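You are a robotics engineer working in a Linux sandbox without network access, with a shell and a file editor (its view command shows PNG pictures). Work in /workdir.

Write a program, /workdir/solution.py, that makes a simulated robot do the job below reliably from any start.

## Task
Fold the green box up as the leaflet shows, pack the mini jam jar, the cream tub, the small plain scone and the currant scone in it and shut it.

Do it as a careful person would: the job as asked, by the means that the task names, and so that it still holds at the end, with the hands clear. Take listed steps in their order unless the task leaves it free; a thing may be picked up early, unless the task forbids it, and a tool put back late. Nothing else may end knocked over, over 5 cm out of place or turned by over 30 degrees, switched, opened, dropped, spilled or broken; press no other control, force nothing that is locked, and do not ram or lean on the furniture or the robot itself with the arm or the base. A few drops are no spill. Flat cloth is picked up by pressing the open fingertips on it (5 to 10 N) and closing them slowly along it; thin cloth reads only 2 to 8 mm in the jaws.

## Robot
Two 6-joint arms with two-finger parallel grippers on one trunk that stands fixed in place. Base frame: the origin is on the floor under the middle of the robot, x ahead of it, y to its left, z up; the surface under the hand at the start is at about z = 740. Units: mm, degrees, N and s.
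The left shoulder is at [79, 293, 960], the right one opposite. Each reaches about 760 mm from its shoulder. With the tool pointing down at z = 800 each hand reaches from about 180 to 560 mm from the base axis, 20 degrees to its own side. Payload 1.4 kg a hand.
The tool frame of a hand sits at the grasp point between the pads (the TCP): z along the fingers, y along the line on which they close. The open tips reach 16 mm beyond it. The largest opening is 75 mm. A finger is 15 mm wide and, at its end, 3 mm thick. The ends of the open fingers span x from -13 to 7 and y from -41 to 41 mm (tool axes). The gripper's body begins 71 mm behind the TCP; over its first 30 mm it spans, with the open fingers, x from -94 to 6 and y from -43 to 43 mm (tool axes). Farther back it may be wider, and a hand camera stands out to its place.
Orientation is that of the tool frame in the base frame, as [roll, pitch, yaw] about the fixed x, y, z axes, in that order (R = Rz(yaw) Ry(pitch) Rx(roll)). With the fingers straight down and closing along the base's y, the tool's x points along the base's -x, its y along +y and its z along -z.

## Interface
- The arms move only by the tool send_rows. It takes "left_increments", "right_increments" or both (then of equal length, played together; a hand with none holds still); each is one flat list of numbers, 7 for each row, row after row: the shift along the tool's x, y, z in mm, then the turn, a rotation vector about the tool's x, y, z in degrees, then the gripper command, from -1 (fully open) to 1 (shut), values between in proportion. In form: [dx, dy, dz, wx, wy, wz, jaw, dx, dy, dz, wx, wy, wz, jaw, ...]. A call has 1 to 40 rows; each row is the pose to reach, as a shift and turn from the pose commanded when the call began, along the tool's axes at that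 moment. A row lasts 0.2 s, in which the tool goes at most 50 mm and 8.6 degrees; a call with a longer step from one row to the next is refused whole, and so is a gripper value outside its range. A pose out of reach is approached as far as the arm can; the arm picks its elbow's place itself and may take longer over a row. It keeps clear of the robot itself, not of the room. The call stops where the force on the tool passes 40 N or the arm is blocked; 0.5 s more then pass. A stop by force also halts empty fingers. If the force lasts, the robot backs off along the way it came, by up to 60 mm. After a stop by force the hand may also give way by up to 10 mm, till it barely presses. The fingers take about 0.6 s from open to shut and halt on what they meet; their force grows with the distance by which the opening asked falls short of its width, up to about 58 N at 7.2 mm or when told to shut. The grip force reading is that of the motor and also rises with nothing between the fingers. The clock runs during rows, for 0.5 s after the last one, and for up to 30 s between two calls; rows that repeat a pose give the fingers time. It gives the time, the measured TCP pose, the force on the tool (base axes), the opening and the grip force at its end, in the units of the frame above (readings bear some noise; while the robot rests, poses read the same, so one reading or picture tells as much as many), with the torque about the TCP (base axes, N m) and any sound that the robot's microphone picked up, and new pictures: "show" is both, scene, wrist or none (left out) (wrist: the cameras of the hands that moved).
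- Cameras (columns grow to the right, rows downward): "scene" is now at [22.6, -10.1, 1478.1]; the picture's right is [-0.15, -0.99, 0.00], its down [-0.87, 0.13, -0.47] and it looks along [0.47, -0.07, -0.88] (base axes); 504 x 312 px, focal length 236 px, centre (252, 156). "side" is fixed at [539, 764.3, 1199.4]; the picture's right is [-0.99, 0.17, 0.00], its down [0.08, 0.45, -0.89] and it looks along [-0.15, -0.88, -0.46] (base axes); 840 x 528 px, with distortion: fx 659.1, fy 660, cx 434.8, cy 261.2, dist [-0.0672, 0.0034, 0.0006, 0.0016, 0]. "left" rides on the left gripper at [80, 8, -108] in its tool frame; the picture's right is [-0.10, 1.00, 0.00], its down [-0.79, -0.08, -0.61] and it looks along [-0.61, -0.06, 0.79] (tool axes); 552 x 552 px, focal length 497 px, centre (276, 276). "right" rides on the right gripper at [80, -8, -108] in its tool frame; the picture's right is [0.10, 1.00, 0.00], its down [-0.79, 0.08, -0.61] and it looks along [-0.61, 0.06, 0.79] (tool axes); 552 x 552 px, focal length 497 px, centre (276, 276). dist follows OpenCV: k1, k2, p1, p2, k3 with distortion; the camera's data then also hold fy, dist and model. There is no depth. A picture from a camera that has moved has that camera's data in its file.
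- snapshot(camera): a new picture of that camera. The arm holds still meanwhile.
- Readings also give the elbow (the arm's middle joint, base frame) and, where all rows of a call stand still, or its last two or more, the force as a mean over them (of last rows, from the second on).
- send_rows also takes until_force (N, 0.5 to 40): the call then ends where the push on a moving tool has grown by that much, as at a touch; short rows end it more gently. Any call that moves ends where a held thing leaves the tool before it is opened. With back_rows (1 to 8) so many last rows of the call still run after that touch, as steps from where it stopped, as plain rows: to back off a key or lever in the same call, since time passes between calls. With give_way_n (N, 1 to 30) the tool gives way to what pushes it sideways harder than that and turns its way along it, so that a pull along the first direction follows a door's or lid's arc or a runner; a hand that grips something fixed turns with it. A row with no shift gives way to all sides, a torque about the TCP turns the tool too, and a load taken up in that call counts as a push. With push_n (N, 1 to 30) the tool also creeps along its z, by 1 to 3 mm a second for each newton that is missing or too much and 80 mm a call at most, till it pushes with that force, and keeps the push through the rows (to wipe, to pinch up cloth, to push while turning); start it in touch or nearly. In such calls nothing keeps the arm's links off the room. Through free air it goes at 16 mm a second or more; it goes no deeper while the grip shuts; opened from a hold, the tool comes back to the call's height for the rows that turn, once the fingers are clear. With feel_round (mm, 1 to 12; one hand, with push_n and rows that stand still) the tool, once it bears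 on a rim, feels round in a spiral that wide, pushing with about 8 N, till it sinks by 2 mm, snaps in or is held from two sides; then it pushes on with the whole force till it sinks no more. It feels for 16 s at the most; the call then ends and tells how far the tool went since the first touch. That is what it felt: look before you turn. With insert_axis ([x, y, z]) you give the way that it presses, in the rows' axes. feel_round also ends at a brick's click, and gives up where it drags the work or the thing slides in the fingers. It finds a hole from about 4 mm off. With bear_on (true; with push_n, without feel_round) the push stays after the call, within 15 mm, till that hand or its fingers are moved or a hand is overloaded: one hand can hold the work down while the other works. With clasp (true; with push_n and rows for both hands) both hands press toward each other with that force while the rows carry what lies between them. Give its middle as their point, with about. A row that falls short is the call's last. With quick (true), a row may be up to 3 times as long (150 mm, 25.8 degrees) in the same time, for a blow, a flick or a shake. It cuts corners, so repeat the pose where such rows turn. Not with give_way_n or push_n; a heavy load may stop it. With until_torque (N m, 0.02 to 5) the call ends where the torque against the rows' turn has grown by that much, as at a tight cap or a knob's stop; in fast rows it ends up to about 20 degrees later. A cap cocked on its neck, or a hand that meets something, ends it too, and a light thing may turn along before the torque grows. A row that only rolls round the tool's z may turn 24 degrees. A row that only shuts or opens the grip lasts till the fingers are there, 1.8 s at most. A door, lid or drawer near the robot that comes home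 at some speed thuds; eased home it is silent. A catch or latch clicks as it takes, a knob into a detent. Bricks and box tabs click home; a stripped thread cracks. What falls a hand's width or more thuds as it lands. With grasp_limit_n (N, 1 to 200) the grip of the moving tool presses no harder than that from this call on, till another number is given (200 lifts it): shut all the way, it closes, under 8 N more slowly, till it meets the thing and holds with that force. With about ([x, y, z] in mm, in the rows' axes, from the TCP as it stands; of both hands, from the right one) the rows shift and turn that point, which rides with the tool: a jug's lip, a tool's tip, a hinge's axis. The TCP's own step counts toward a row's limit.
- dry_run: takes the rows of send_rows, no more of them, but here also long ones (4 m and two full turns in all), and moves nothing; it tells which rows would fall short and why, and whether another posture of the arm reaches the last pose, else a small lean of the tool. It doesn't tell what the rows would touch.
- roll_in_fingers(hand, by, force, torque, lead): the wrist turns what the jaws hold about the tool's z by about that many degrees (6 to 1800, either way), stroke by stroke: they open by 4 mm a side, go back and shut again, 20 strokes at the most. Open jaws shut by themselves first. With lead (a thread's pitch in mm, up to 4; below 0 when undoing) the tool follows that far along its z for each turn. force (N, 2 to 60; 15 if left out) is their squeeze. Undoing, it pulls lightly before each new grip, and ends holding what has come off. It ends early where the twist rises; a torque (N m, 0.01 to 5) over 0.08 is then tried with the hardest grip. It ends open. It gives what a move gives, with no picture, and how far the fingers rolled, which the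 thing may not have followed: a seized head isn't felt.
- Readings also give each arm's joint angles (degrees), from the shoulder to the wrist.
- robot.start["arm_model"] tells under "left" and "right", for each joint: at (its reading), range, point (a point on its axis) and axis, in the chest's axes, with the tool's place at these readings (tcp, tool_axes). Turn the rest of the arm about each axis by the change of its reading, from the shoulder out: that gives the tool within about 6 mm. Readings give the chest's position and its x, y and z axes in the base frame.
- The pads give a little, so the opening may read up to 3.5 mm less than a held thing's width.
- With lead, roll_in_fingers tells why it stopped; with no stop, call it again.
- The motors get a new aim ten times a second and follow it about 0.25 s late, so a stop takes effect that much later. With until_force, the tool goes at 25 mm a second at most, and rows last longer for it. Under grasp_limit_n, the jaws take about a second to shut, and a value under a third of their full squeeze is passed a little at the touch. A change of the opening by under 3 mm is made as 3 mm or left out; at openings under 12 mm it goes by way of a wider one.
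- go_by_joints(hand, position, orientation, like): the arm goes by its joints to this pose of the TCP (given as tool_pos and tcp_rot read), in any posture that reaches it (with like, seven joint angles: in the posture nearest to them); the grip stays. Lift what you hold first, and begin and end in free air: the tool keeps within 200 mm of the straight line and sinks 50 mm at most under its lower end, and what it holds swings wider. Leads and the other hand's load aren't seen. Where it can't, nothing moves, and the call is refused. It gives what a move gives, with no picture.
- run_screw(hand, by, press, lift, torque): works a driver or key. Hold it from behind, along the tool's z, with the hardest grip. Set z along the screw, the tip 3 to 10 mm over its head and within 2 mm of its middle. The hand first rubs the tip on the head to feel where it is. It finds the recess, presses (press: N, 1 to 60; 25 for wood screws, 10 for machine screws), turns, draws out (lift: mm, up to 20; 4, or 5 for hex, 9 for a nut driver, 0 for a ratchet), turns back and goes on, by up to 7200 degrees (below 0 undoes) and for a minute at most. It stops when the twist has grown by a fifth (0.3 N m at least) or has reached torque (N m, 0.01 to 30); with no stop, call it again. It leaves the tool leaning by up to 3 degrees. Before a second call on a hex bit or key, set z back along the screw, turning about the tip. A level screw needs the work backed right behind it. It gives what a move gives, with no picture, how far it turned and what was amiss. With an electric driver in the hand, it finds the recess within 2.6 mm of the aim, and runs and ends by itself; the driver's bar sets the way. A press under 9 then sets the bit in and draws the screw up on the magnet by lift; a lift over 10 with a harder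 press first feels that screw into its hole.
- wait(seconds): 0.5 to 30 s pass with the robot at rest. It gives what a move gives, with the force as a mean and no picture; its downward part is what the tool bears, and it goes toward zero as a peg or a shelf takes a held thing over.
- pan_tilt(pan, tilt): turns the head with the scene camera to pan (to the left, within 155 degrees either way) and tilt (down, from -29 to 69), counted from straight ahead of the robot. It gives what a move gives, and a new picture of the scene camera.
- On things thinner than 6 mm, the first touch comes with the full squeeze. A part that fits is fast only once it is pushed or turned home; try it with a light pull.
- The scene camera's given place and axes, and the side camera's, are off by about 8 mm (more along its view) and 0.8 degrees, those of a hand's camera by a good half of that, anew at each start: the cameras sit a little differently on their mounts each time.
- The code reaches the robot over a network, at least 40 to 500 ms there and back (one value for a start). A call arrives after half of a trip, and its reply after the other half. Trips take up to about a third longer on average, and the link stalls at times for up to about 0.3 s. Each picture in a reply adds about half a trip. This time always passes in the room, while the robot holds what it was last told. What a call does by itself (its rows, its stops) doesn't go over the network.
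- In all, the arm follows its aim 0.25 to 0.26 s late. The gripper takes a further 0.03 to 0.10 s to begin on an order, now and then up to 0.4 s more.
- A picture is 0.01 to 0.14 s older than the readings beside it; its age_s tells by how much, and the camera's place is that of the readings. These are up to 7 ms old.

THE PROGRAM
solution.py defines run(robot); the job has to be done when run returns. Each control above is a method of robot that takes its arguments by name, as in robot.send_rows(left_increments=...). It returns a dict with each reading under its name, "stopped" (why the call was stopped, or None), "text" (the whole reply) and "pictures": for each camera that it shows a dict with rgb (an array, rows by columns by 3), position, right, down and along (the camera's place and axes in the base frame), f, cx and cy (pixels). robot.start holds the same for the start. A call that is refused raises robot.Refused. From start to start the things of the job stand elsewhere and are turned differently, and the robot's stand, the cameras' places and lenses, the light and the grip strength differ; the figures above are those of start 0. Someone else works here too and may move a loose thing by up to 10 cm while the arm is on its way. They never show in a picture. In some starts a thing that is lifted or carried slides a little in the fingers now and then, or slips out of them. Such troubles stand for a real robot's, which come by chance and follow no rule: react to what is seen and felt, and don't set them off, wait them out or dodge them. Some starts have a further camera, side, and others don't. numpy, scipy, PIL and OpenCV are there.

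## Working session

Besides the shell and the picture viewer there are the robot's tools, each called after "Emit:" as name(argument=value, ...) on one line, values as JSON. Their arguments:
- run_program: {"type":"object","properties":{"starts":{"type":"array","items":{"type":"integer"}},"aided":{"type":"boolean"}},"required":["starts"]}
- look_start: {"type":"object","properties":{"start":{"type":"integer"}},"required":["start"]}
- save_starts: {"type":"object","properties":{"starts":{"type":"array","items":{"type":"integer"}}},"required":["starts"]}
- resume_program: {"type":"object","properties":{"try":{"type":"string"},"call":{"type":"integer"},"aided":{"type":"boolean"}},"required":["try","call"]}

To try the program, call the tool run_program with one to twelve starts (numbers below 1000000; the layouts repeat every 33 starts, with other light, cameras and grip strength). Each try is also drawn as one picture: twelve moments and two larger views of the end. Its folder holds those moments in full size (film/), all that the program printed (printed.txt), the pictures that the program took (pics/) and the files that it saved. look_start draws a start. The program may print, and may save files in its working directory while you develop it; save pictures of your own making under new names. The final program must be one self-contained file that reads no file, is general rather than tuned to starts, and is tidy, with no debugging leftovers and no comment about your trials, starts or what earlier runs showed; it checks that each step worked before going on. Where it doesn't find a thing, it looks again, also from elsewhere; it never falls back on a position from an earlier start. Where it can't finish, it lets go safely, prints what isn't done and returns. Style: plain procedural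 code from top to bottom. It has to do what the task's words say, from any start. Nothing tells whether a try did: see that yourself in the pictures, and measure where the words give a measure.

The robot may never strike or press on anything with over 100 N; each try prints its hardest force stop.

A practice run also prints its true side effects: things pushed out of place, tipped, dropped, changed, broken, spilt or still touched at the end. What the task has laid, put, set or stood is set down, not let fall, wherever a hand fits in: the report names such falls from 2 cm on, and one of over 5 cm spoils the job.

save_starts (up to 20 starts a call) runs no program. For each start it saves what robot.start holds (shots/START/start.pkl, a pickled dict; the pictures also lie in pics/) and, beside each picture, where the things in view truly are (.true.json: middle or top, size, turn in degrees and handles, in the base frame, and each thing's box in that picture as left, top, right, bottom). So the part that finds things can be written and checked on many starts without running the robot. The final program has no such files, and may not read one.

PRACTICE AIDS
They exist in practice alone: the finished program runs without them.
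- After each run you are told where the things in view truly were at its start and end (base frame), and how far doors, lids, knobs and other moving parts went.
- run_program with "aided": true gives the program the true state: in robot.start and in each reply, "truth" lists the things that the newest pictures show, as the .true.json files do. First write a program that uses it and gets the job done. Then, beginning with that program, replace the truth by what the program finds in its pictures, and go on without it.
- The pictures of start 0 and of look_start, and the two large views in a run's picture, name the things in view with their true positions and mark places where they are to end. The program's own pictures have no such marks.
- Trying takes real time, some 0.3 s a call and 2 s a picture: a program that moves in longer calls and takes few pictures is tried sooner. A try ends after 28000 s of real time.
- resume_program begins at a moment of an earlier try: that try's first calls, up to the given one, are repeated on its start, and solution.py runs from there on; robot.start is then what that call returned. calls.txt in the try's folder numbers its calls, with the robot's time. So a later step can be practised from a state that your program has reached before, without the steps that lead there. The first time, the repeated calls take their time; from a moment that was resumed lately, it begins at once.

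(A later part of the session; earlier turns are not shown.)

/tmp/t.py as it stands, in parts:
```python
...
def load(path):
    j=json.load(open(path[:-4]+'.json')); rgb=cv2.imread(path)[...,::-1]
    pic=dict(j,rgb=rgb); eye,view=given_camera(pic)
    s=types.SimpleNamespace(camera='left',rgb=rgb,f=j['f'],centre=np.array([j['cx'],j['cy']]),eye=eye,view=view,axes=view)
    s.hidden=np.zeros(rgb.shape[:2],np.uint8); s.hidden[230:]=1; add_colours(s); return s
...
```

View /workdir/view/a.png

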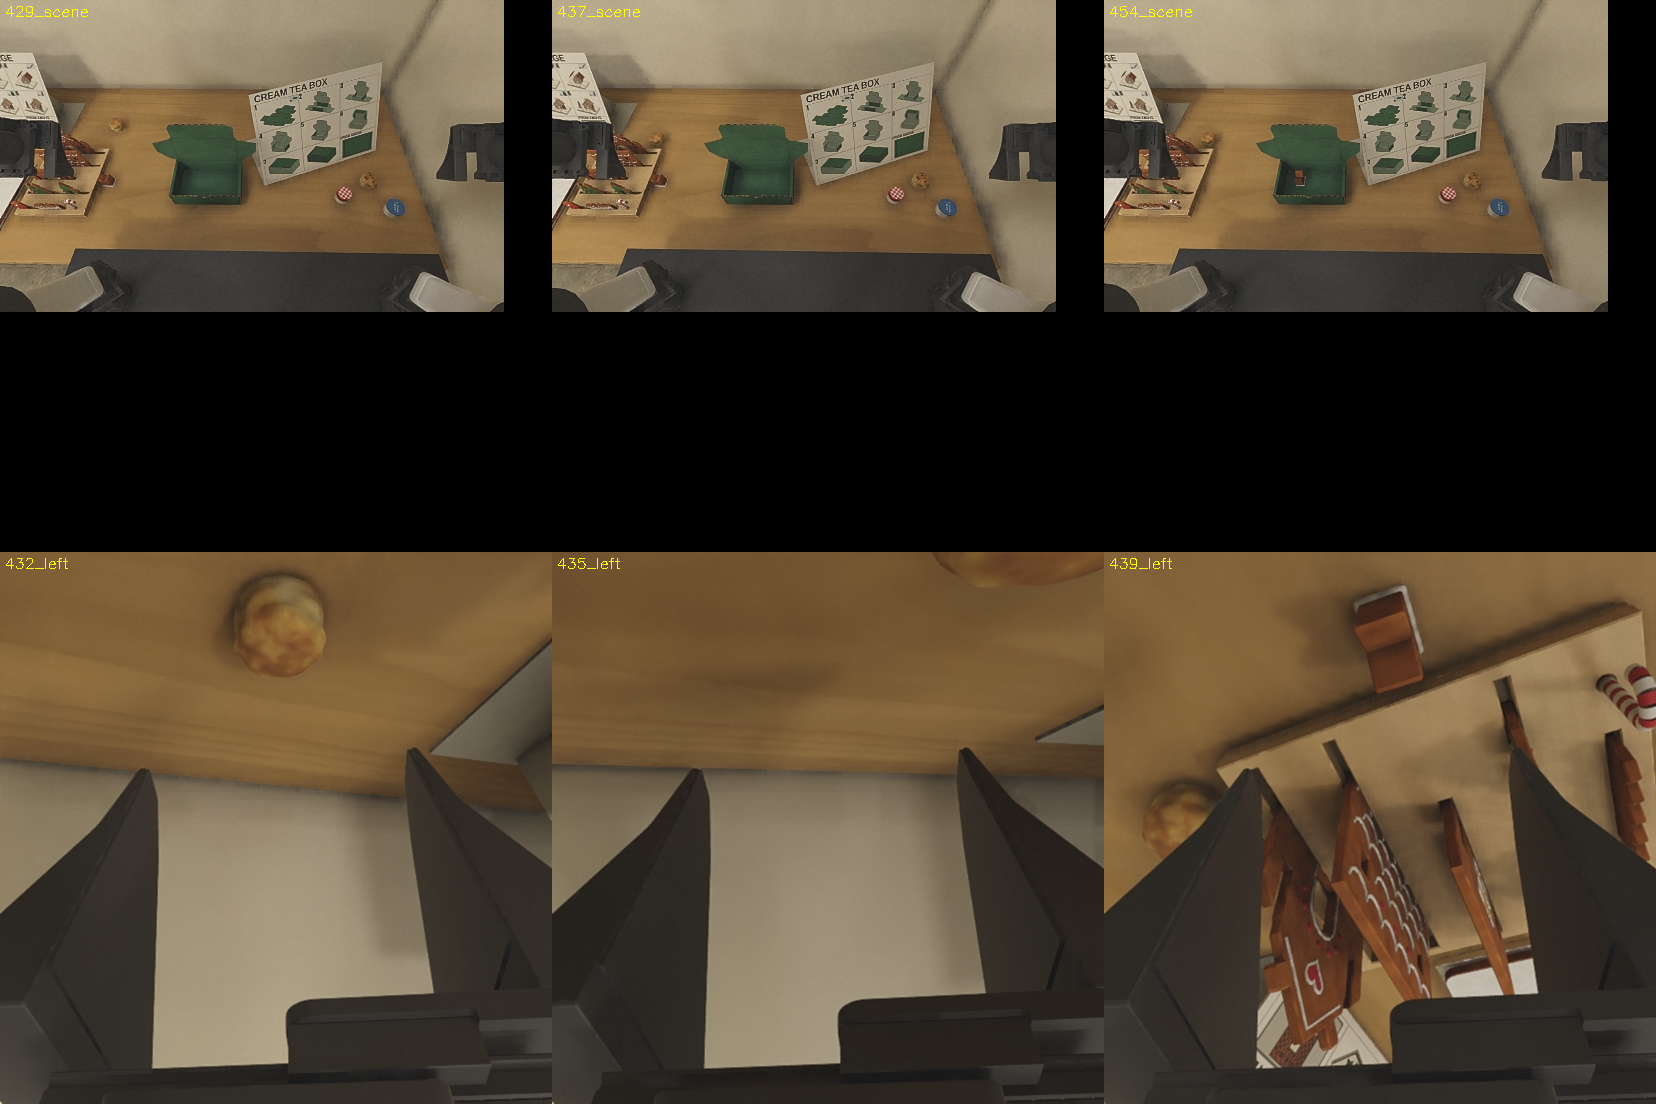

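```bash
cd /workdir && python3 - <<'E'
import glob,cv2,numpy as np
fs=sorted(glob.glob('runs/117_start689/pics/*_scene.png'))
ims=[]
for f in fs:
    n=int(f.split('/')[-1][:3])
    if n>430: break
    im=cv2.imread(f)[120:240,40:180]; im=cv2.resize(im,None,fx=1.1,fy=1.1); cv2.putText(im,str(n),(2,14),0,.5,(0,255,255),1); ims.append(im)
while len(ims)%10: ims.append(ims[0]*0)
cv2.imwrite('view/a.png',np.vstack([np.hstack(ims[i:i+10]) for i in range(0,len(ims),10)]))
E
```

```text
(no output)
```

View /workdir/view/a.png

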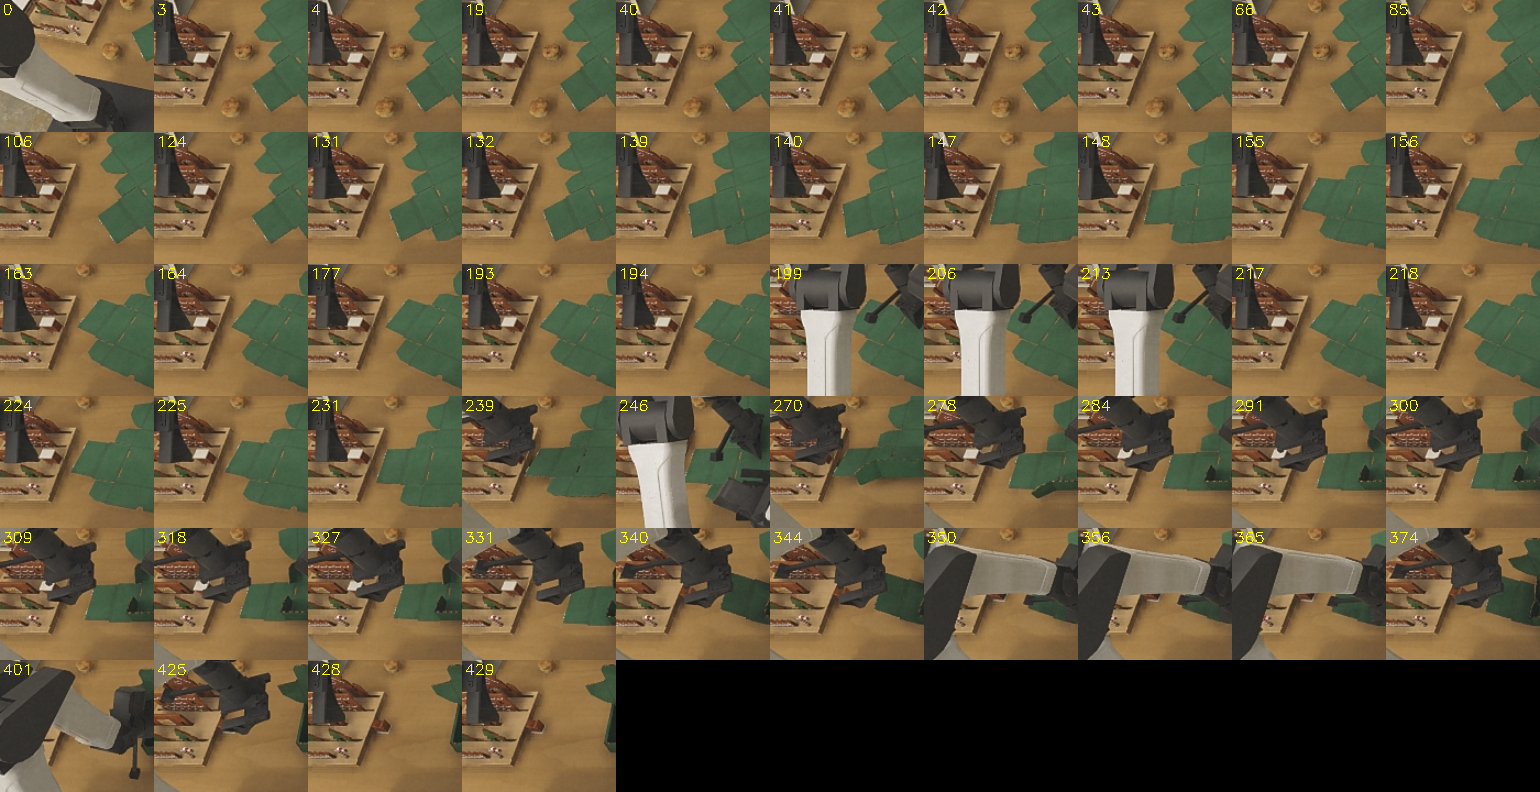

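```bash
cd /workdir && cat tools/leafmove.py; python3 tools/leafmove.py 117 115 2>&1 | grep -E "689|722|718|711|716|683"; grep -h " site " runs/11[57]_start{689,722}/log.txt 2>/dev/null | cut -c1-260; grep -E "ROOM|SAVED" runs/117_start689/log.txt | cut -c1-200 | head -60; grep -n "def note_room" -A22 dev/devtools.py; cat dev/world.py | head -40
```

```text
"""did anything beside the work move? first against last head picture, in the leaflet's and the rack's part"""
import sys,glob,json,cv2,numpy as np
ims=[]
for d in sorted(sum((glob.glob(f'/workdir/runs/{r}_*') for r in sys.argv[1:]),[])):
    fs=sorted(glob.glob(d+'/pics/*_scene.png'))
    if len(fs)<12: continue
    a=cv2.imread(fs[2],0).astype(np.float32); best=None
    j0=json.load(open(fs[2][:-3]+'json'))
    late=[f for f in fs[-14:] if np.allclose(json.load(open(f[:-3]+'json'))['along'],j0['along'],atol=.004)]
    hp=lambda i: i-cv2.GaussianBlur(i,(0,0),4)
    rgb=cv2.imread(fs[2]).astype(int); white=(rgb.min(2)>0.62*rgb.max(2))&(rgb.max(2)>110)
    g=(rgb[...,1]>rgb[...,2]+8); g[:, :240]=0
    n,l,st,c=cv2.connectedComponentsWithStats(g.astype(np.uint8)); c=c[1:][(st[1:,4]>60)&(st[1:,4]<900)]
    x,y=np.median(c,0).astype(int); x0,y0=max(x-45,0),max(y-30,0); T=hp(a)[y0:y+25,x0:x+35]
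    out=[]
    for f in late:
        b=hp(cv2.imread(f,0).astype(np.float32)); r=cv2.matchTemplate(b,T,cv2.TM_CCOEFF_NORMED); _,m,_,p=cv2.minMaxLoc(r); out.append((round(m,2),p[0]-x0,p[1]-y0))
    k=int(d.split('start')[1]); print(d[14:],k%33,max(out))
115_start689 29 (0.29, np.int64(5), np.int64(17))
115_start711 18 (1.0, np.int64(0), np.int64(0))
115_start716 23 (1.0, np.int64(0), np.int64(0))
115_start722 29 (0.31, np.int64(14), np.int64(12))
117_start683 23 (1.0, np.int64(0), np.int64(0))
117_start689 29 (0.3, np.int64(5), np.int64(15))
#32 site {'sides': array([-135.,  378.,    0.]), 'left ears': array([-180.,  388.,    0.]), 'first ear': array([-240.,  375.,  -20.]), 'front wall': array([-240.,  395.,    0.])}
#32 site {'sides': array([-135.,  378.,    0.]), 'left ears': array([-180.,  388.,    0.]), 'first ear': array([-240.,  375.,  -20.]), 'front wall': array([-240.,  395.,    0.])}
#31 site {'sides': array([-90., 378.,   0.]), 'left ears': array([-180.,  388.,    0.]), 'first ear': array([-240.,  380.,  -20.]), 'front wall': array([-240.,  395.,    0.])}
#32 SAVED cal
#161 SAVED laid_out
#198 SAVED fold_first_ear
#207 SAVED start_back_wall
#238 SAVED fold_front_wall
#311 SAVED fold_left
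#332 SAVED fold_right
#341 SAVED stand_back_wall
#367 SAVED one
#390 SAVED lock_sides
#390 SAVED folded
#418 SAVED packed1
#435 SAVED packed2
#452 SAVED packed3
#469 SAVED packed4
#469 SAVED packed
#498 SAVED wings
#511 SAVED tuck
#536 SAVED entered
#548 SAVED shut
121:def note_room(h, p):
122-    sp = spheres_at(h, p)[0]; a = platform_clear(sp); b = clear_arms(sp, spheres_at(OTHER[h], S.arm[OTHER[h]].goal)[0])
123-    if a < 12 or b < 10: log('TIGHT', h, 'platform', a, 'arms', b, p[:7])
124-
125-def note_failure():
126-    import traceback
127-    log('FAILED', traceback.format_exc().splitlines()[-1], [f'{f.name}:{f.lineno}' for f in traceback.extract_tb(__import__('sys').exc_info()[2])]); save('failed')
128-_BEND = {}
129-def note_bend(h, p, miss):
130-    b = np.linalg.norm(miss[3:6]) / 0.3
131-    if b > 3 and b > _BEND.get(S.calls, 0) + 4: _BEND[S.calls] = b; log('BEND', h, round(b), p[:6])
132-def where():
133-    import traceback
134-    return '/'.join([f.name for f in traceback.extract_stack() if f.name not in ('where', 'move', 'move_both', 'note_study', 'study', 'inspect', 'glance')][-2:])
135-
136-def truth_now():
137-    b = TRUTH.get('green box'); T = {true_name(n): t['now'] for n, t in TRUTH.items() if 'now' in t and n.startswith('green box')}
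138-    if b: T['floor'] = b['tilt']; T['BOX'] = (-b['centre'][1], b['centre'][0] - 61.5 * (1 - cos(b['tilt'])), b['yaw'] + 90)
139-    return T
140-def note_study(shots, scans):
141-    if LOG is None: return
142-    os.makedirs('study', exist_ok=True)
143-    light = [dict(camera=s.camera, png=cv2.imencode('.png', s.rgb)[1], hidden=cv2.imencode('.png', s.hidden)[1], f=s.f, centre=s.centre, given=s.given, joints=s.joints) for s in shots]
"""layouts from the saved starts: obstacles by the gingerbread stand's place"""
import sys; sys.path.insert(0,'/workdir/dev')
import numpy as np
ITEMS={'cane':(86,-100,31,8,84),'fence':(2,-100,75,7,53),'fir':(48,-50,60,7,94),'fir2':(-48,-50,60,7,83),'chimney':(83,0,36,28,67),'side':(-31,0,128,7,81),'roof':(0,50,136,7,108),'gable':(0,100,136,7,142),'rack':(0,0,210,240,22)}
def boxes(s):
    x,y=s; B={'rack '+n:((x+a-w/2,y+b-d/2,0),(x+a+w/2,y+b+d/2,h)) for n,(a,b,w,d,h) in ITEMS.items()}
    x0,y0=35+1.29*(x+620),592+1.35*(y-399)
    for i in range(6): B[f'leaflet {i}']=((x0,y0+30*i,0),(x0+430,y0+200,22+43*i))
    B['leaflet r']=((x0+220,y0-25,0),(x0+440,y0+30,30))
    B.update({'gleaf':((x-420,y+190,0),(x+30,y+330,290)),'board':((x-420,y-200,0),(x-160,y+80,20)),'wall':((x+1160,-500,-500),(x+2000,1500,1500))})
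    return B
def wood(s,eye,P):
    x,y=s; ok=(P[...,0]<x+1145)&(P[...,1]>y-250)&(P[...,1]<y+400)
    d=np.dstack([P,np.zeros(P.shape[:2])])-eye
    for n,(lo,hi) in boxes(s).items():
        a,b=(np.array(lo)-eye)/d,(np.array(hi)-eye)/d
        t0,t1=np.minimum(a,b).max(-1),np.maximum(a,b).min(-1); ok&=~((t0<=t1)&(t0<1.001)&(t1>0))
    return ok
```

```bash
cd /workdir && timeout 500 python3 dev/sim.py all 29 21 2>&1 | cut -c1-200 | head -50; awk '{k=substr($1,2)+0; if (k>=284 && k<=345) print}' runs/117_start689/log.txt | grep CMP | cut -c1-120; cat dev/showmap.py | head -30
```

```text
21 site [(75, 388, 0), (75, 388, 0), (45, 395, -10), (45, 400, 0), [27, 59]] drags 4 parks 3 rows 3069 calls 325 
    platform drag/drag 6 [206, 357, 3, 0, 20, -25]
    leaflet fold_first_ear/draw_up_ear 5 [217, 467, 1, -8, 14, -2]
    leaflet fold_first_ear/fold_back_ear 3 [204, 480, 3, -8, 48, -17]
    arms fold_left/fold_front_ear 9 [16, 336, 43, -15, -12, -8]
    bend fold_wings/leave_tuck -4 ('right', [195, 466, 256, 88, 60, 2])
29 site [(-85, 378, 0), (-170, 388, 0), (-240, 385, -20), (-240, 395, 0), [59, 27]] drags 6 parks 5 rows 3680 calls 367 
    blank-leaflet bring_blank/drag -30 [-205, 464, 38]
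    leaflet drag/drag -6 [-93, 492, 3, 0, 20, -25]
    bend fold_first_ear/draw_up_ear -3 ('right', [-73, 422, 42, -18, -18, -19])
    bend fold_first_ear/fold_back_ear -2 ('right', [-149, 459, 10, 2, 14, -15])
    bend fold_left/hold_front -10 ('right', [-168, 362, 124, 88, 18, 10])
    bend hold_front/set_jaws -8 ('right', [-182, 355, 81, 88, 18, 10])
    bend hold_front/carry_box -6 ('right', [-182, 351, 74, 89, 18, 7])
    box-leaflet hold_front/carry_box -36 [-85, 378, 0]
    box-leaflet stand_by/travel -36 [-85, 378, 0]
    box-leaflet fold_left/carry_box -36 [-85, 378, 0]
    box-leaflet fold_left/raise_side -36 [-85, 378, 0]
    box-leaflet raise_side/travel -36 [-85, 378, 0]
    box-leaflet fold_left/let_go -36 [-85, 378, 0]
    box-leaflet hold_front/travel -36 [-85, 378, 0]
    box-leaflet fold_right/hold_front -36 [-85, 378, 0]
    box-leaflet hold_front/set_jaws -36 [-85, 378, 0]
    box-leaflet fold_front_ear/travel -36 [-85, 378, 0]
    arms fold_right/fold_front_ear 8 [-26, 326, 43, 15, 12, -8]
    box-leaflet fold_right/fold_front_ear -36 [-85, 378, 0]
    box-leaflet fold_right/raise_side -36 [-85, 378, 0]
    box-leaflet swing_back_wall/travel -36 [-85, 378, 0]
    box-leaflet stand_back_wall/swing_back_wall -36 [-85, 378, 0]
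    box-leaflet swing_back_wall/set_jaws -36 [-85, 378, 0]
    box-leaflet fold_box/stand_back_wall -36 [-85, 378, 0]
    wall pick/travel -6 ('wall', [437, 299, 150, -51, 0, 0])
#285 CMP  [-191.8  388.2    0.6] d[ 3.2  0.2 -0.4] Fr=88 Ba=35/37 lFrEa=94/92 lBaEa=91? rFrEa=-35 rBaEa=91
#294 CMP  [-191.7  387.9    0.6] d[ 3.3 -0.1 -0.4] Fr=88 Ba=39/40 lFrEa=94/92 lBaEa=91? rFrEa=-35 rBaEa=91
#298 CMP  [-143.2  375.     0.9] d[ 2.8 -0.  -0.1] Fr=88 Ba=37 lFrEa=94/92 lBaEa=91? rFrEa=-35 rBaEa=91
#307 CMP  [-132.6  375.2    0.3] d[ 3.4  0.2 -0.7] Fr=88 Ba=37 lOu=41? lFrEa=94/92 lBaEa=91? rFrEa=-35 rBaEa=91
#311 CMP  [-132.2  374.7    0.4] d[ 3.8 -0.3 -0.6] Fr=88? Ba=37? lOu=41/40 lFrEa=94/92 lBaEa=91/89 rFrEa=-35 rBaEa=92/90
#317 CMP  [-134.2  376.5   -0.2] d[ 3.8  0.5 -0.2] Fr=88 Ba=36/38 lOu=41/40 lFrEa=94/92 lBaEa=91/89 rFrEa=-35 rBaEa=92?
#323 CMP  [-134.5  376.5   -0.3] d[ 3.5  0.5 -0.3] Fr=88 Ba=36 lOu=41/40 lFrEa=94/92 lBaEa=91/89 rFrEa=94/92 rBaEa=92?
#332 CMP  [-143.8  371.9    0.8] d[ 4.2  0.9 -0.2] Fr=88 Ba=36 lOu=41/39 lFrEa=94/92 lBaEa=91/89 rOu=41? rFrEa=94/92 rBa
#341 CMP  [-143.6  372.7    0.8] d[ 3.4  0.7 -0.2] Fr=88 Ba=92/90 lOu=41? lFrEa=94? lBaEa=91? rOu=41/54 rFrEa=94/92 rBaE
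import sys,pickle
sys.path.insert(0,'/workdir/dev')
from core import *
import core as C
from PIL import Image
ims=[]
for d in sys.argv[1:]:
    st=pickle.load(open(f'/workdir/runs/{d}/cal.pkl','rb'))
    st=st if isinstance(st,dict) else st.__dict__
    fr,ar=st['floor_room'],st['air_room']
    im=np.dstack([np.clip(255-fr*2.5,0,255)*(fr>0)*0.6+255*(fr==0),np.clip(ar*2,0,255),255*(ar<0)]).astype(np.uint8)
    for p in st['things'].values():
        c=((p-TABLE[0,0])/CELL).astype(int); cv2.circle(im,tuple(map(int,c)),6,(255,255,255),1)
    ims.append(cv2.resize(im[::-1],None,fx=1.8,fy=1.8,interpolation=cv2.INTER_NEAREST))
while len(ims)%2: ims.append(ims[0]*0)
Image.fromarray(np.vstack([np.hstack(ims[i:i+2]) for i in range(0,len(ims),2)])).save('/workdir/view/a.png')
```

```bash
cd /workdir && python3 - <<'E'
import glob,cv2,numpy as np
fs=sorted(glob.glob('runs/117_start689/pics/*_scene.png'))
ims=[]
for f in fs:
    n=int(f.split('/')[-1][:3])
    if n not in (4,124,194,231,270,278,291,309,331,340,344,350,356,365,374,401,425,428,505,582): continue
    im=cv2.imread(f)[40:230,150:430]; im=cv2.resize(im,None,fx=1.15,fy=1.15); cv2.putText(im,str(n),(2,14),0,.5,(0,255,255),1); ims.append(im)
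while len(ims)%5: ims.append(ims[0]*0)
cv2.imwrite('view/a.png',np.vstack([np.hstack(ims[i:i+5]) for i in range(0,len(ims),5)]))
E
```

```text
(no output)
```

View /workdir/view/a.png

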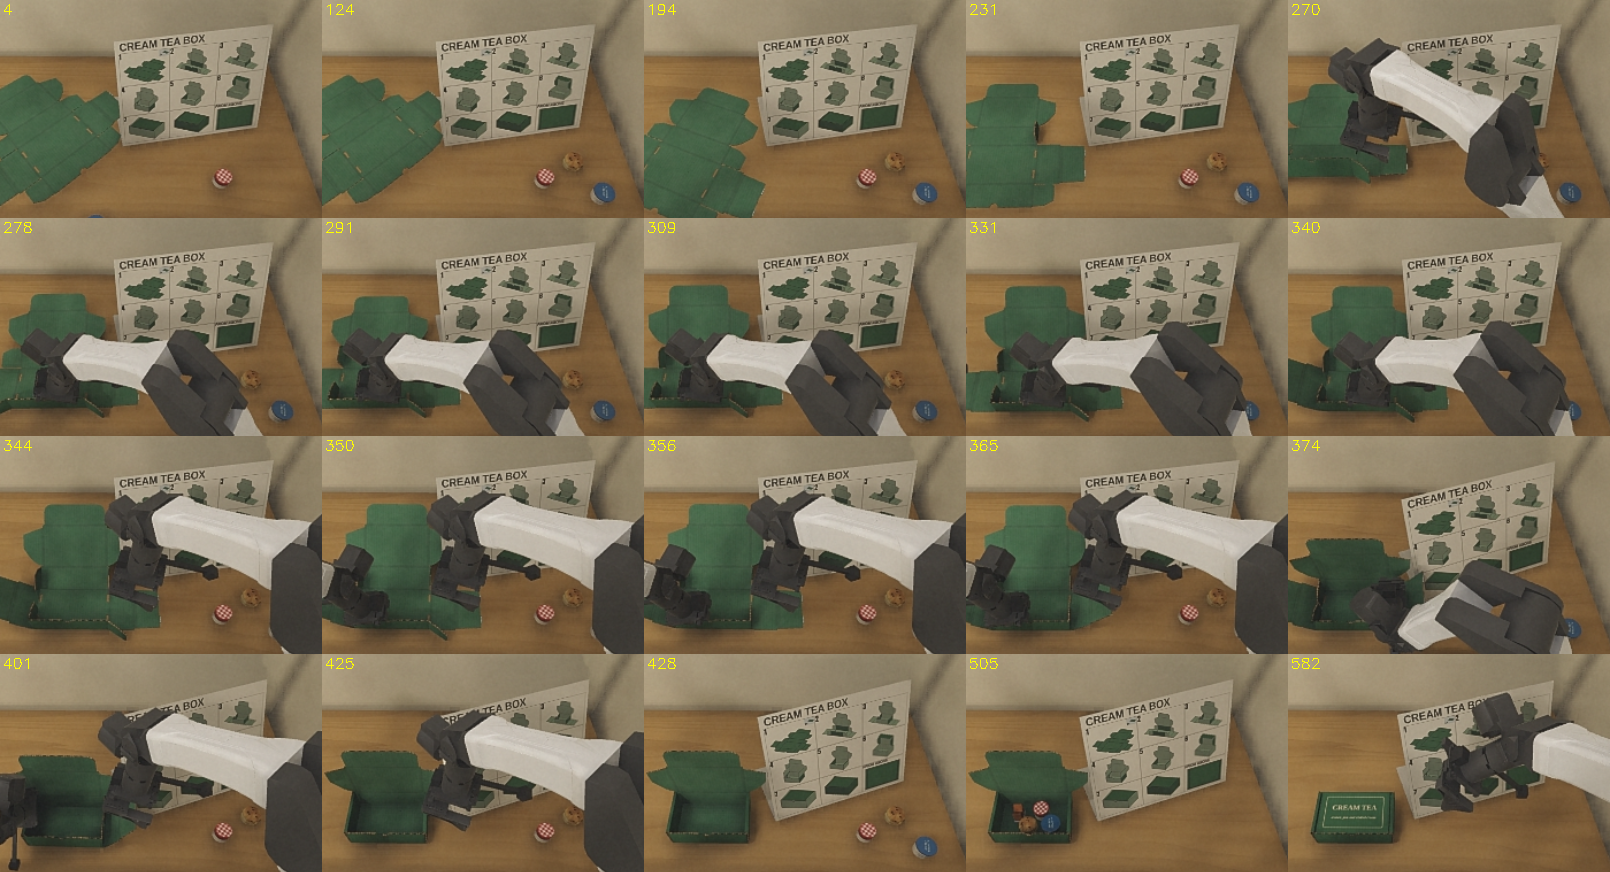

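```bash
cd /workdir && python3 - <<'E'
import glob,cv2,numpy as np
ims=[]
for d in ['115_start722','115_start689']+[p.split('/')[-1] for p in sorted(glob.glob('runs/*_start*')) if int(p.split('start')[1])%33==29 and p.split('/')[-1][:3] not in('115','117')]:
    fs=sorted(glob.glob(f'runs/{d}/pics/*_scene.png'))
    if len(fs)<30: continue
    print(d,len(fs))
    for f in [fs[2]]+[fs[int(len(fs)*k)] for k in (.55,.65,.8)]+[fs[-8]]:
        im=cv2.imread(f)[40:230,150:430]; im=cv2.resize(im,None,fx=1.15,fy=1.15); cv2.putText(im,d[:3]+'_'+d[9:]+' '+f.split('/')[-1][:3],(2,14),0,.5,(0,255,255),1); ims.append(im)
cv2.imwrite('view/a.png',np.vstack([np.hstack(ims[i:i+5]) for i in range(0,len(ims),5)]))
E
sed -n 1,60p src/b_model.py | grep -n "INNER_X\|WING_X\|LID_Y\|TUCK_Y\|WALL_Y\|PLATFORM" ; grep -n "def body_spheres" -B14 -A22 src/b_model.py
```

```text
115_start722 68
115_start689 69
089_start29 54
092_start359 51
100_start425 56
101_start425 56
101_start458 68
4:WALL_Y, WALL_HIGH, LID_Y, TUCK_Y = 61.5, 65.8, 127.3, 247.5
5:EAR_X, SIDE_X, TOP_X, INNER_X, EDGE_X, WING_X = 99.6, 103.3, 169.3, 176.0, 237.9, 91.3
19:    wing = [(WING_X, 129.5), (105, 133), (117, 140.3), (132, 156), (147.4, 181), (147.4, 221),
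20:            (WING_X, 240)]
21:    tuck = [(87, TUCK_Y), (87, 288), (84, 297.5), (77, 304.5), (67, 307.8)]
22:    front = [(0, -117), (7, -119), (10.5, -127), (EAR_X, -127), (EAR_X, -WALL_Y)]
24:        "floor": (None, (0, WALL_Y), -X, whole([(SIDE_X, -WALL_Y), (SIDE_X, WALL_Y)])),
25:        "front": ("floor", (0, -WALL_Y), -X, front + mirrored(front[1:])),
26:        "back": ("floor", (0, WALL_Y), X, whole([(EAR_X, WALL_Y), (EAR_X, LID_Y)])),
27:        "lid": ("back", (0, LID_Y), X, whole([(WING_X, LID_Y), (WING_X, TUCK_Y)])),
28:        "tuck": ("lid", (0, TUCK_Y), X, whole(tuck)),
33:                ("top", hand + " outer", TOP_X, whole([(TOP_X, -59), (INNER_X, -58.7)], 1, -1)),
34:                ("inner", hand + " top", INNER_X, whole([(INNER_X, -58.7), (EDGE_X, -55.8)], 1, -1)),
37:                ("wing", "lid", WING_X, wing)):
203-
204-def read_joints(hand):
205-    rough = np.array(S.reply[hand + "_joint angles"])[JOINTS]
206-    return solve_joints(hand, *read_pose(hand), rough)[0]
207-
208-
209-def link_angles(hand):
210-    return read_joints(hand) - BACKLASH * S.arm[hand].way
211-
212-
213-def true_pose(hand):
214-    return chain(hand, link_angles(hand), arm_errors(hand))[:2]
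215-
216-
217:def body_spheres(hand, joints, gap):
218-    """The gripper, its camera, the wrist and the forearm as rows of centre and radius."""
219-    place, axes, points, _, _ = chain(hand, joints, arm_errors(hand))
220-    rods = [((-43, 0, -95), (-43, 0, -175), 31), ((-10, 0, -112), (70, 0, -112), 10),
221-            ((87, 0, -112), (87, 0, -112), 24)]
222-    for s in (-1, 1):
223-        y = s * gap / 2
224-        rods += [((2, y + s * 2, 11), (0, y + s * 5, -12), 6),
225-                 ((-4, y + s * 9, -26), (-4, y + s * 12, -50), 12),
226-                 ((-12, y + s * 4, -2), (-42, y + s * 8, -33), 7),
227-                 ((-28, y + s * 11, -45), (-84, y + s * 11, -58), 12),
228-                 ((-10, s * 22, -72), (-80, s * 22, -72), 20)]
229-    rods = [(place + axes @ a, place + axes @ b, r) for a, b, r in rods]
230-    wrist = place + axes @ (-43, 0, -168)
231-    housing = wrist + (points[4] - wrist) * 72 / np.linalg.norm(points[4] - wrist)
232-    rods += [(wrist, housing, 32), (housing, points[3], 34), (points[3], points[2], 36),
233-             (points[2], points[1], 36)]
234-    return np.array([(*c, r) for a, b, r in rods
235-                     for c in np.linspace(a, b, int(np.linalg.norm(b - a) / r) + 2)])
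236-
237-
238-def platform_room(spheres):
239-    """How far a hand and its forearm are from the platform that the robot stands on."""
```

View /workdir/view/a.png

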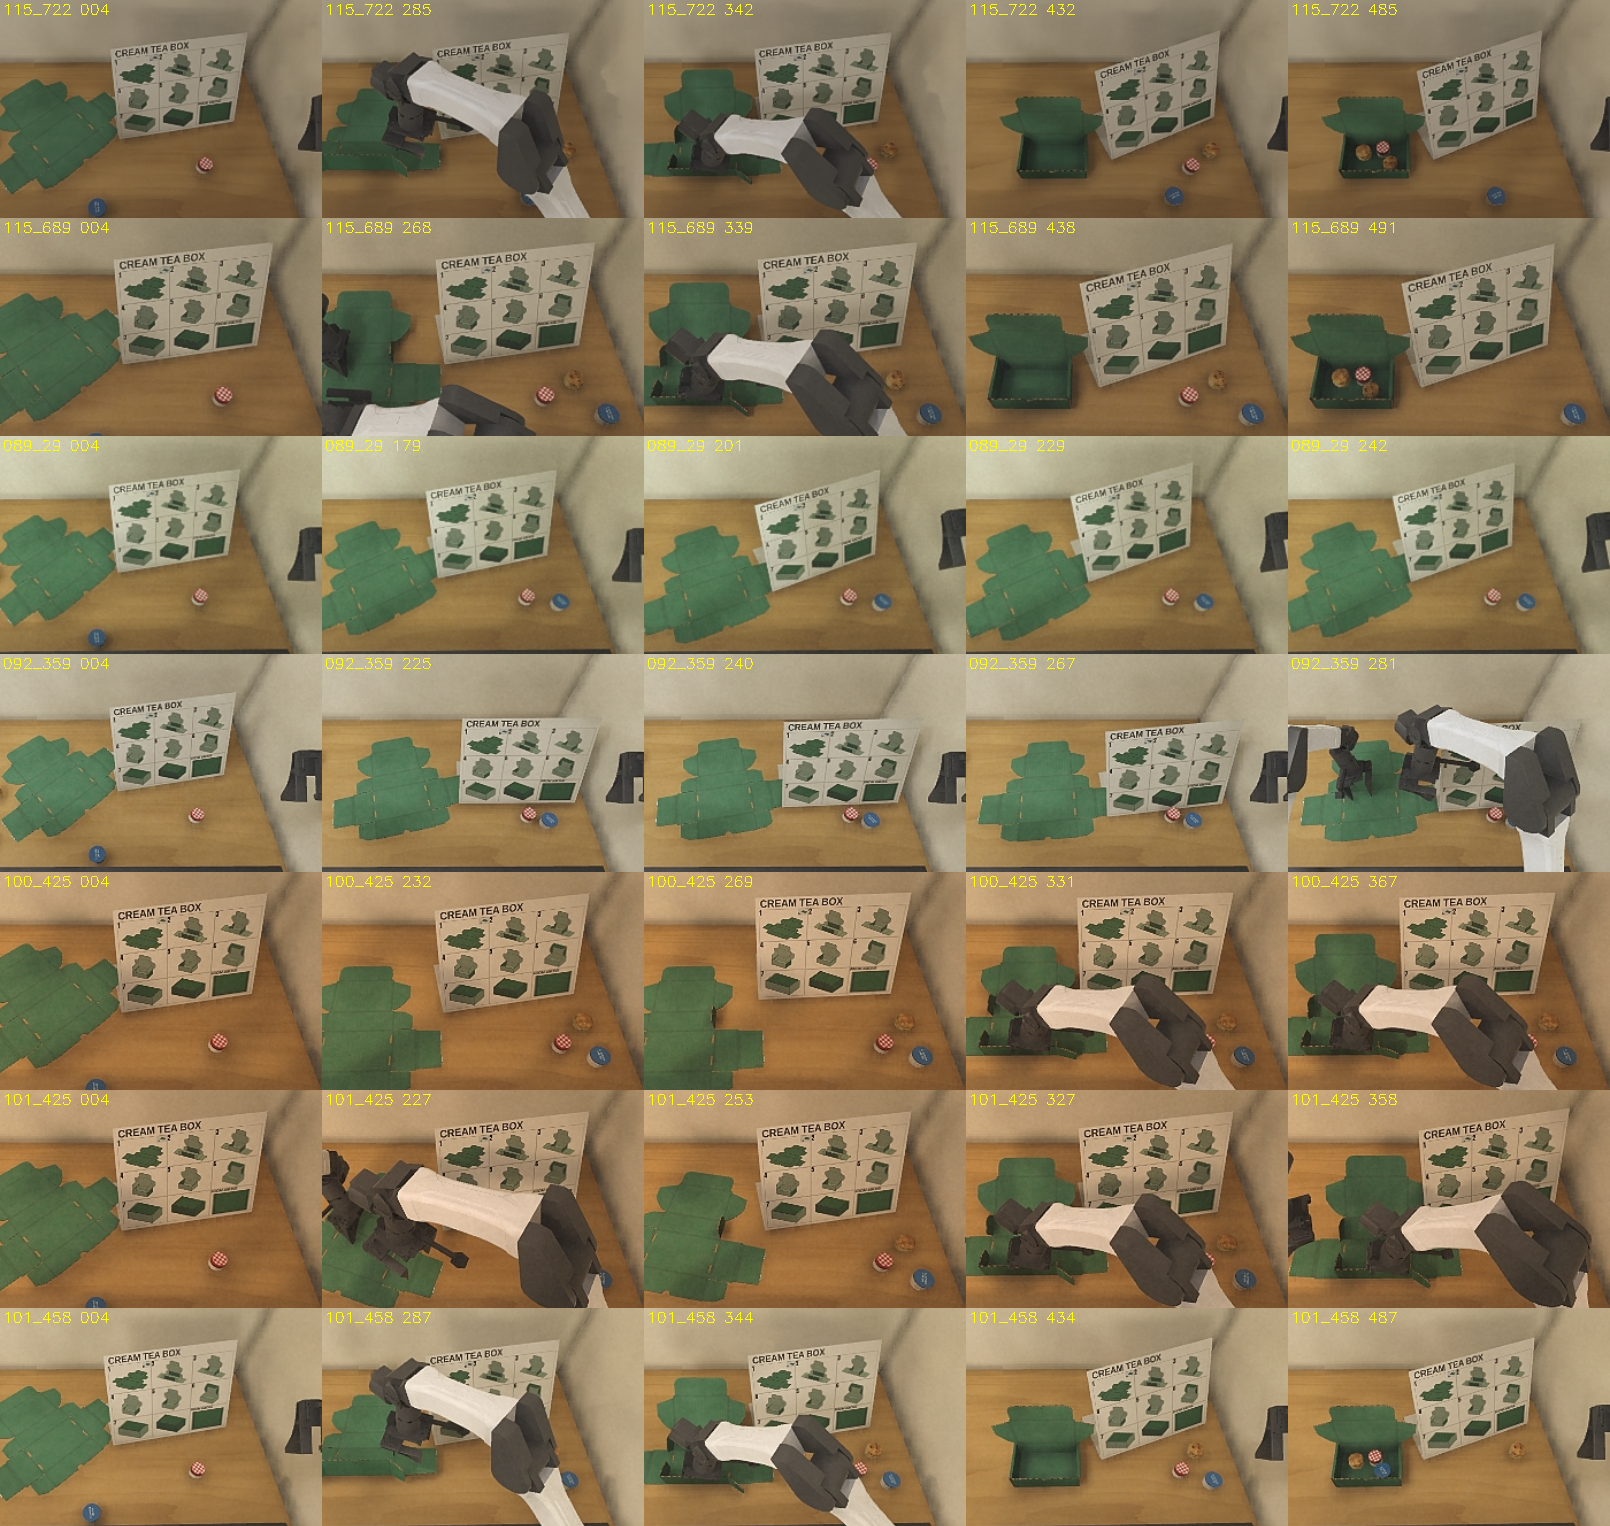

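```bash
cd /workdir && python3 - <<'E'
import pickle,numpy as np
L=pickle.load(open('dev/layouts.pkl','rb')); F=pickle.load(open('dev/leaf.pkl','rb'))
for k in range(33): print(k, np.round(F.get(k,[0,0,0])), 'stand',np.round(L[k]['stand']), 'box',np.round(L[k]['box']))
E
grep -h " site " runs/{102,107,115,117}_*/log.txt /dev/null -H | sed 's/array//g; s/runs.//; s/.log.txt:#[0-9]* site//; s/ //g; s/\.//g' | awk -F'start' '{split($2,a,"{"); print a[1]%33, $0}' | sort -n | sed "s/'//g;s/[()]//g" | cut -c1-150
```

```text
0 [226. 574.   4.] stand [-470  399] box [-30. 370.  12.]
1 [ 25. 694.  -6.] stand [-570  449] box [-203.  499. -135.]
2 [0 0 0] stand [-470  499] box [ 44. 388.   0.]
3 [ 45. 670.  -8.] stand [-620  449] box [-187.  367.    5.]
4 [ 73. 661.  -7.] stand [-620  449] box [-59. 445.  11.]
5 [248. 722.  -0.] stand [-470  499] box [ 45. 424.  -3.]
6 [131. 593.  -4.] stand [-520  399] box [-68. 392.  25.]
7 [190. 636.  -1.] stand [-520  499] box [-97. 416. -22.]
8 [140. 650.  -0.] stand [-520  449] box [-12. 389.  26.]
9 [231. 625.  -0.] stand [-470  399] box [-68. 369.   3.]
10 [146. 625.  15.] stand [-570  499] box [-127.  408.   33.]
11 [237. 633.  -1.] stand [-470  399] box [141. 327. -39.]
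12 [164. 596.  -2.] stand [-470  399] box [ 13. 367.   8.]
13 [110. 647.  -3.] stand [-520  399] box [  7. 320. -18.]
14 [190. 672.  -3.] stand [-470  449] box [ 33. 405.   3.]
15 [138. 733.  -3.] stand [-570  499] box [ 14. 419.  -5.]
16 [241. 760.  -3.] stand [-420  499] box [ 56. 431.   1.]
17 [103. 584.   2.] stand [-570  399] box [-78. 363. -17.]
18 [ 15. 682.   5.] stand [-620  499] box [-86. 407.  23.]
19 [ 72. 788.  -8.] stand [-570  549] box [-12. 438.  38.]
20 [123. 597.   1.] stand [-570  399] box [-128.  299.    1.]
21 [259. 527.   2.] stand [-420  399] box [ 98. 354.  24.]
22 [121. 673.   2.] stand [-570  499] box [-99. 401. -32.]
23 [ 43. 729.   2.] stand [-620  499] box [-213.  444.   31.]
24 [211. 664.  -2.] stand [-470  449] box [  3. 396.   7.]
25 [158. 594.   8.] stand [-520  449] box [-30. 390.   1.]
26 [166. 642.  -4.] stand [-520  449] box [-42. 457.  -6.]
27 [109. 728.  -7.] stand [-570  499] box [-23. 416.   9.]
28 [156. 670.  -9.] stand [-520  449] box [-16. 444. -10.]
29 [ -0. 471.  10.] stand [-620  399] box [-192.  471.   43.]
30 [114. 708.  -1.] stand [-520  499] box [-76. 410. -33.]
31 [199. 602.  10.] stand [-520  449] box [-54. 346.  30.]
32 [133. 608.   3.] stand [-520  399] box [  2. 301.  38.]
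0 102_start660{sides:[30,388,0],leftears:[30,388,0],firstear:[30,390,0],frontwall:[30,400,0]}
1 102_start661{sides:[0,388,0],leftears:[-80,388,0],firstear:[-90,400,0],frontwall:[-90,400,0]}
1 117_start2113{sides:[0,388,0],leftears:[-85,388,0],firstear:[-95,400,0],frontwall:[-100,400,0]}
2 102_start662{sides:[40,388,0],leftears:[40,388,0],firstear:[40,400,0],frontwall:[40,400,0]}
3 102_start663{sides:[0,388,0],leftears:[-65,388,0],firstear:[-75,400,0],frontwall:[-75,400,0]}
4 102_start664{sides:[0,388,0],leftears:[-35,388,0],firstear:[-50,395,0],frontwall:[-60,395,0]}
4 117_start664{sides:[0,388,0],leftears:[-40,388,0],firstear:[-55,395,0],frontwall:[-60,395,0]}
5 102_start665{sides:[55,388,0],leftears:[55,388,0],firstear:[55,400,0],frontwall:[55,400,0]}
6 102_start666{sides:[0,388,0],leftears:[-50,388,0],firstear:[-55,400,0],frontwall:[-55,400,0]}
7 102_start667{sides:[0,388,0],leftears:[0,388,0],firstear:[0,400,0],frontwall:[0,400,0]}
8 102_start668{sides:[0,388,0],leftears:[-10,388,0],firstear:[-25,395,0],frontwall:[-30,400,0]}
8 117_start2120{sides:[0,388,0],leftears:[0,388,0],firstear:[-10,395,0],frontwall:[-20,400,0]}
9 102_start669{sides:[35,388,0],leftears:[35,388,0],firstear:[35,400,0],frontwall:[35,400,0]}
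10 102_start670{sides:[0,388,0],leftears:[-30,388,0],firstear:[-40,400,0],frontwall:[-40,400,0]}
11 102_start671{sides:[45,388,0],leftears:[45,388,0],firstear:[45,400,0],frontwall:[45,400,0]}
12 107_start672{sides:[35,388,0],leftears:[-10,388,0],firstear:[-15,400,0],frontwall:[-15,400,0]}
13 107_start673{sides:[0,388,0],leftears:[-40,388,0],firstear:[-55,395,0],frontwall:[-65,400,0]}
14 107_start674{sides:[25,388,0],leftears:[25,388,0],firstear:[25,400,0],frontwall:[25,400,0]}
15 107_start675{sides:[0,388,0],leftears:[0,388,0],firstear:[0,400,0],frontwall:[0,400,0]}
16 107_start676{sides:[85,388,0],leftears:[85,388,0],firstear:[85,400,0],frontwall:[85,400,0]}
17 107_start677{sides:[0,388,0],leftears:[-70,388,0],firstear:[-75,400,0],frontwall:[-75,400,0]}
17 117_start2129{sides:[0,388,0],leftears:[-75,388,0],firstear:[-80,400,0],frontwall:[-80,400,0]}
18 107_start678{sides:[0,388,0],leftears:[-110,388,0],firstear:[-115,400,0],frontwall:[-120,400,0]}
18 115_start711{sides:[0,388,0],leftears:[-105,388,0],firstear:[-115,400,0],frontwall:[-115,400,0]}
19 107_start679{sides:[0,388,0],leftears:[0,388,0],firstear:[0,400,0],frontwall:[0,400,0]}
20 107_start680{sides:[0,388,0],leftears:[-55,388,0],firstear:[-60,400,0],frontwall:[-60,400,0]}
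21 107_start681{sides:[70,388,0],leftears:[70,388,0],firstear:[45,400,-10],frontwall:[45,400,0]}
22 107_start682{sides:[0,388,0],leftears:[0,388,0],firstear:[0,400,0],frontwall:[0,400,0]}
23 107_start683{sides:[0,388,0],leftears:[-5,388,0],firstear:[-20,390,0],frontwall:[-35,395,0]}
23 115_start716{sides:[0,388,0],leftears:[-5,388,0],firstear:[-5,385,0],frontwall:[-40,395,0]}
23 117_start683{sides:[0,388,0],leftears:[0,388,0],firstear:[0,390,0],frontwall:[-15,395,0]}
24 115_start684{sides:[35,388,0],leftears:[35,388,0],firstear:[35,400,0],frontwall:[35,400,0]}
25 115_start685{sides:[0,388,0],leftears:[-30,388,0],firstear:[-35,400,0],frontwall:[-35,400,0]}
26 115_start686{sides:[0,388,0],leftears:[0,388,0],firstear:[0,400,0],frontwall:[0,400,0]}
27 115_start687{sides:[0,388,0],leftears:[0,388,0],firstear:[0,400,0],frontwall:[0,400,0]}
28 115_start688{sides:[0,388,0],leftears:[0,388,0],firstear:[0,400,0],frontwall:[0,400,0]}
29 115_start689{sides:[-135,378,0],leftears:[-180,388,0],firstear:[-240,375,-20],frontwall:[-240,395,0]}
29 115_start722{sides:[-90,378,0],leftears:[-180,388,0],firstear:[-240,380,-20],frontwall:[-240,395,0]}
29 117_start689{sides:[-135,378,0],leftears:[-180,388,0],firstear:[-240,375,-20],frontwall:[-240,395,0]}
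30 115_start690{sides:[0,388,0],leftears:[0,388,0],firstear:[-5,400,0],frontwall:[-5,400,0]}
31 115_start691{sides:[0,388,0],leftears:[0,388,0],firstear:[0,400,0],frontwall:[0,400,0]}
32 115_start692{sides:[0,388,0],leftears:[-45,388,0],firstear:[-50,400,0],frontwall:[-55,400,0]}
```

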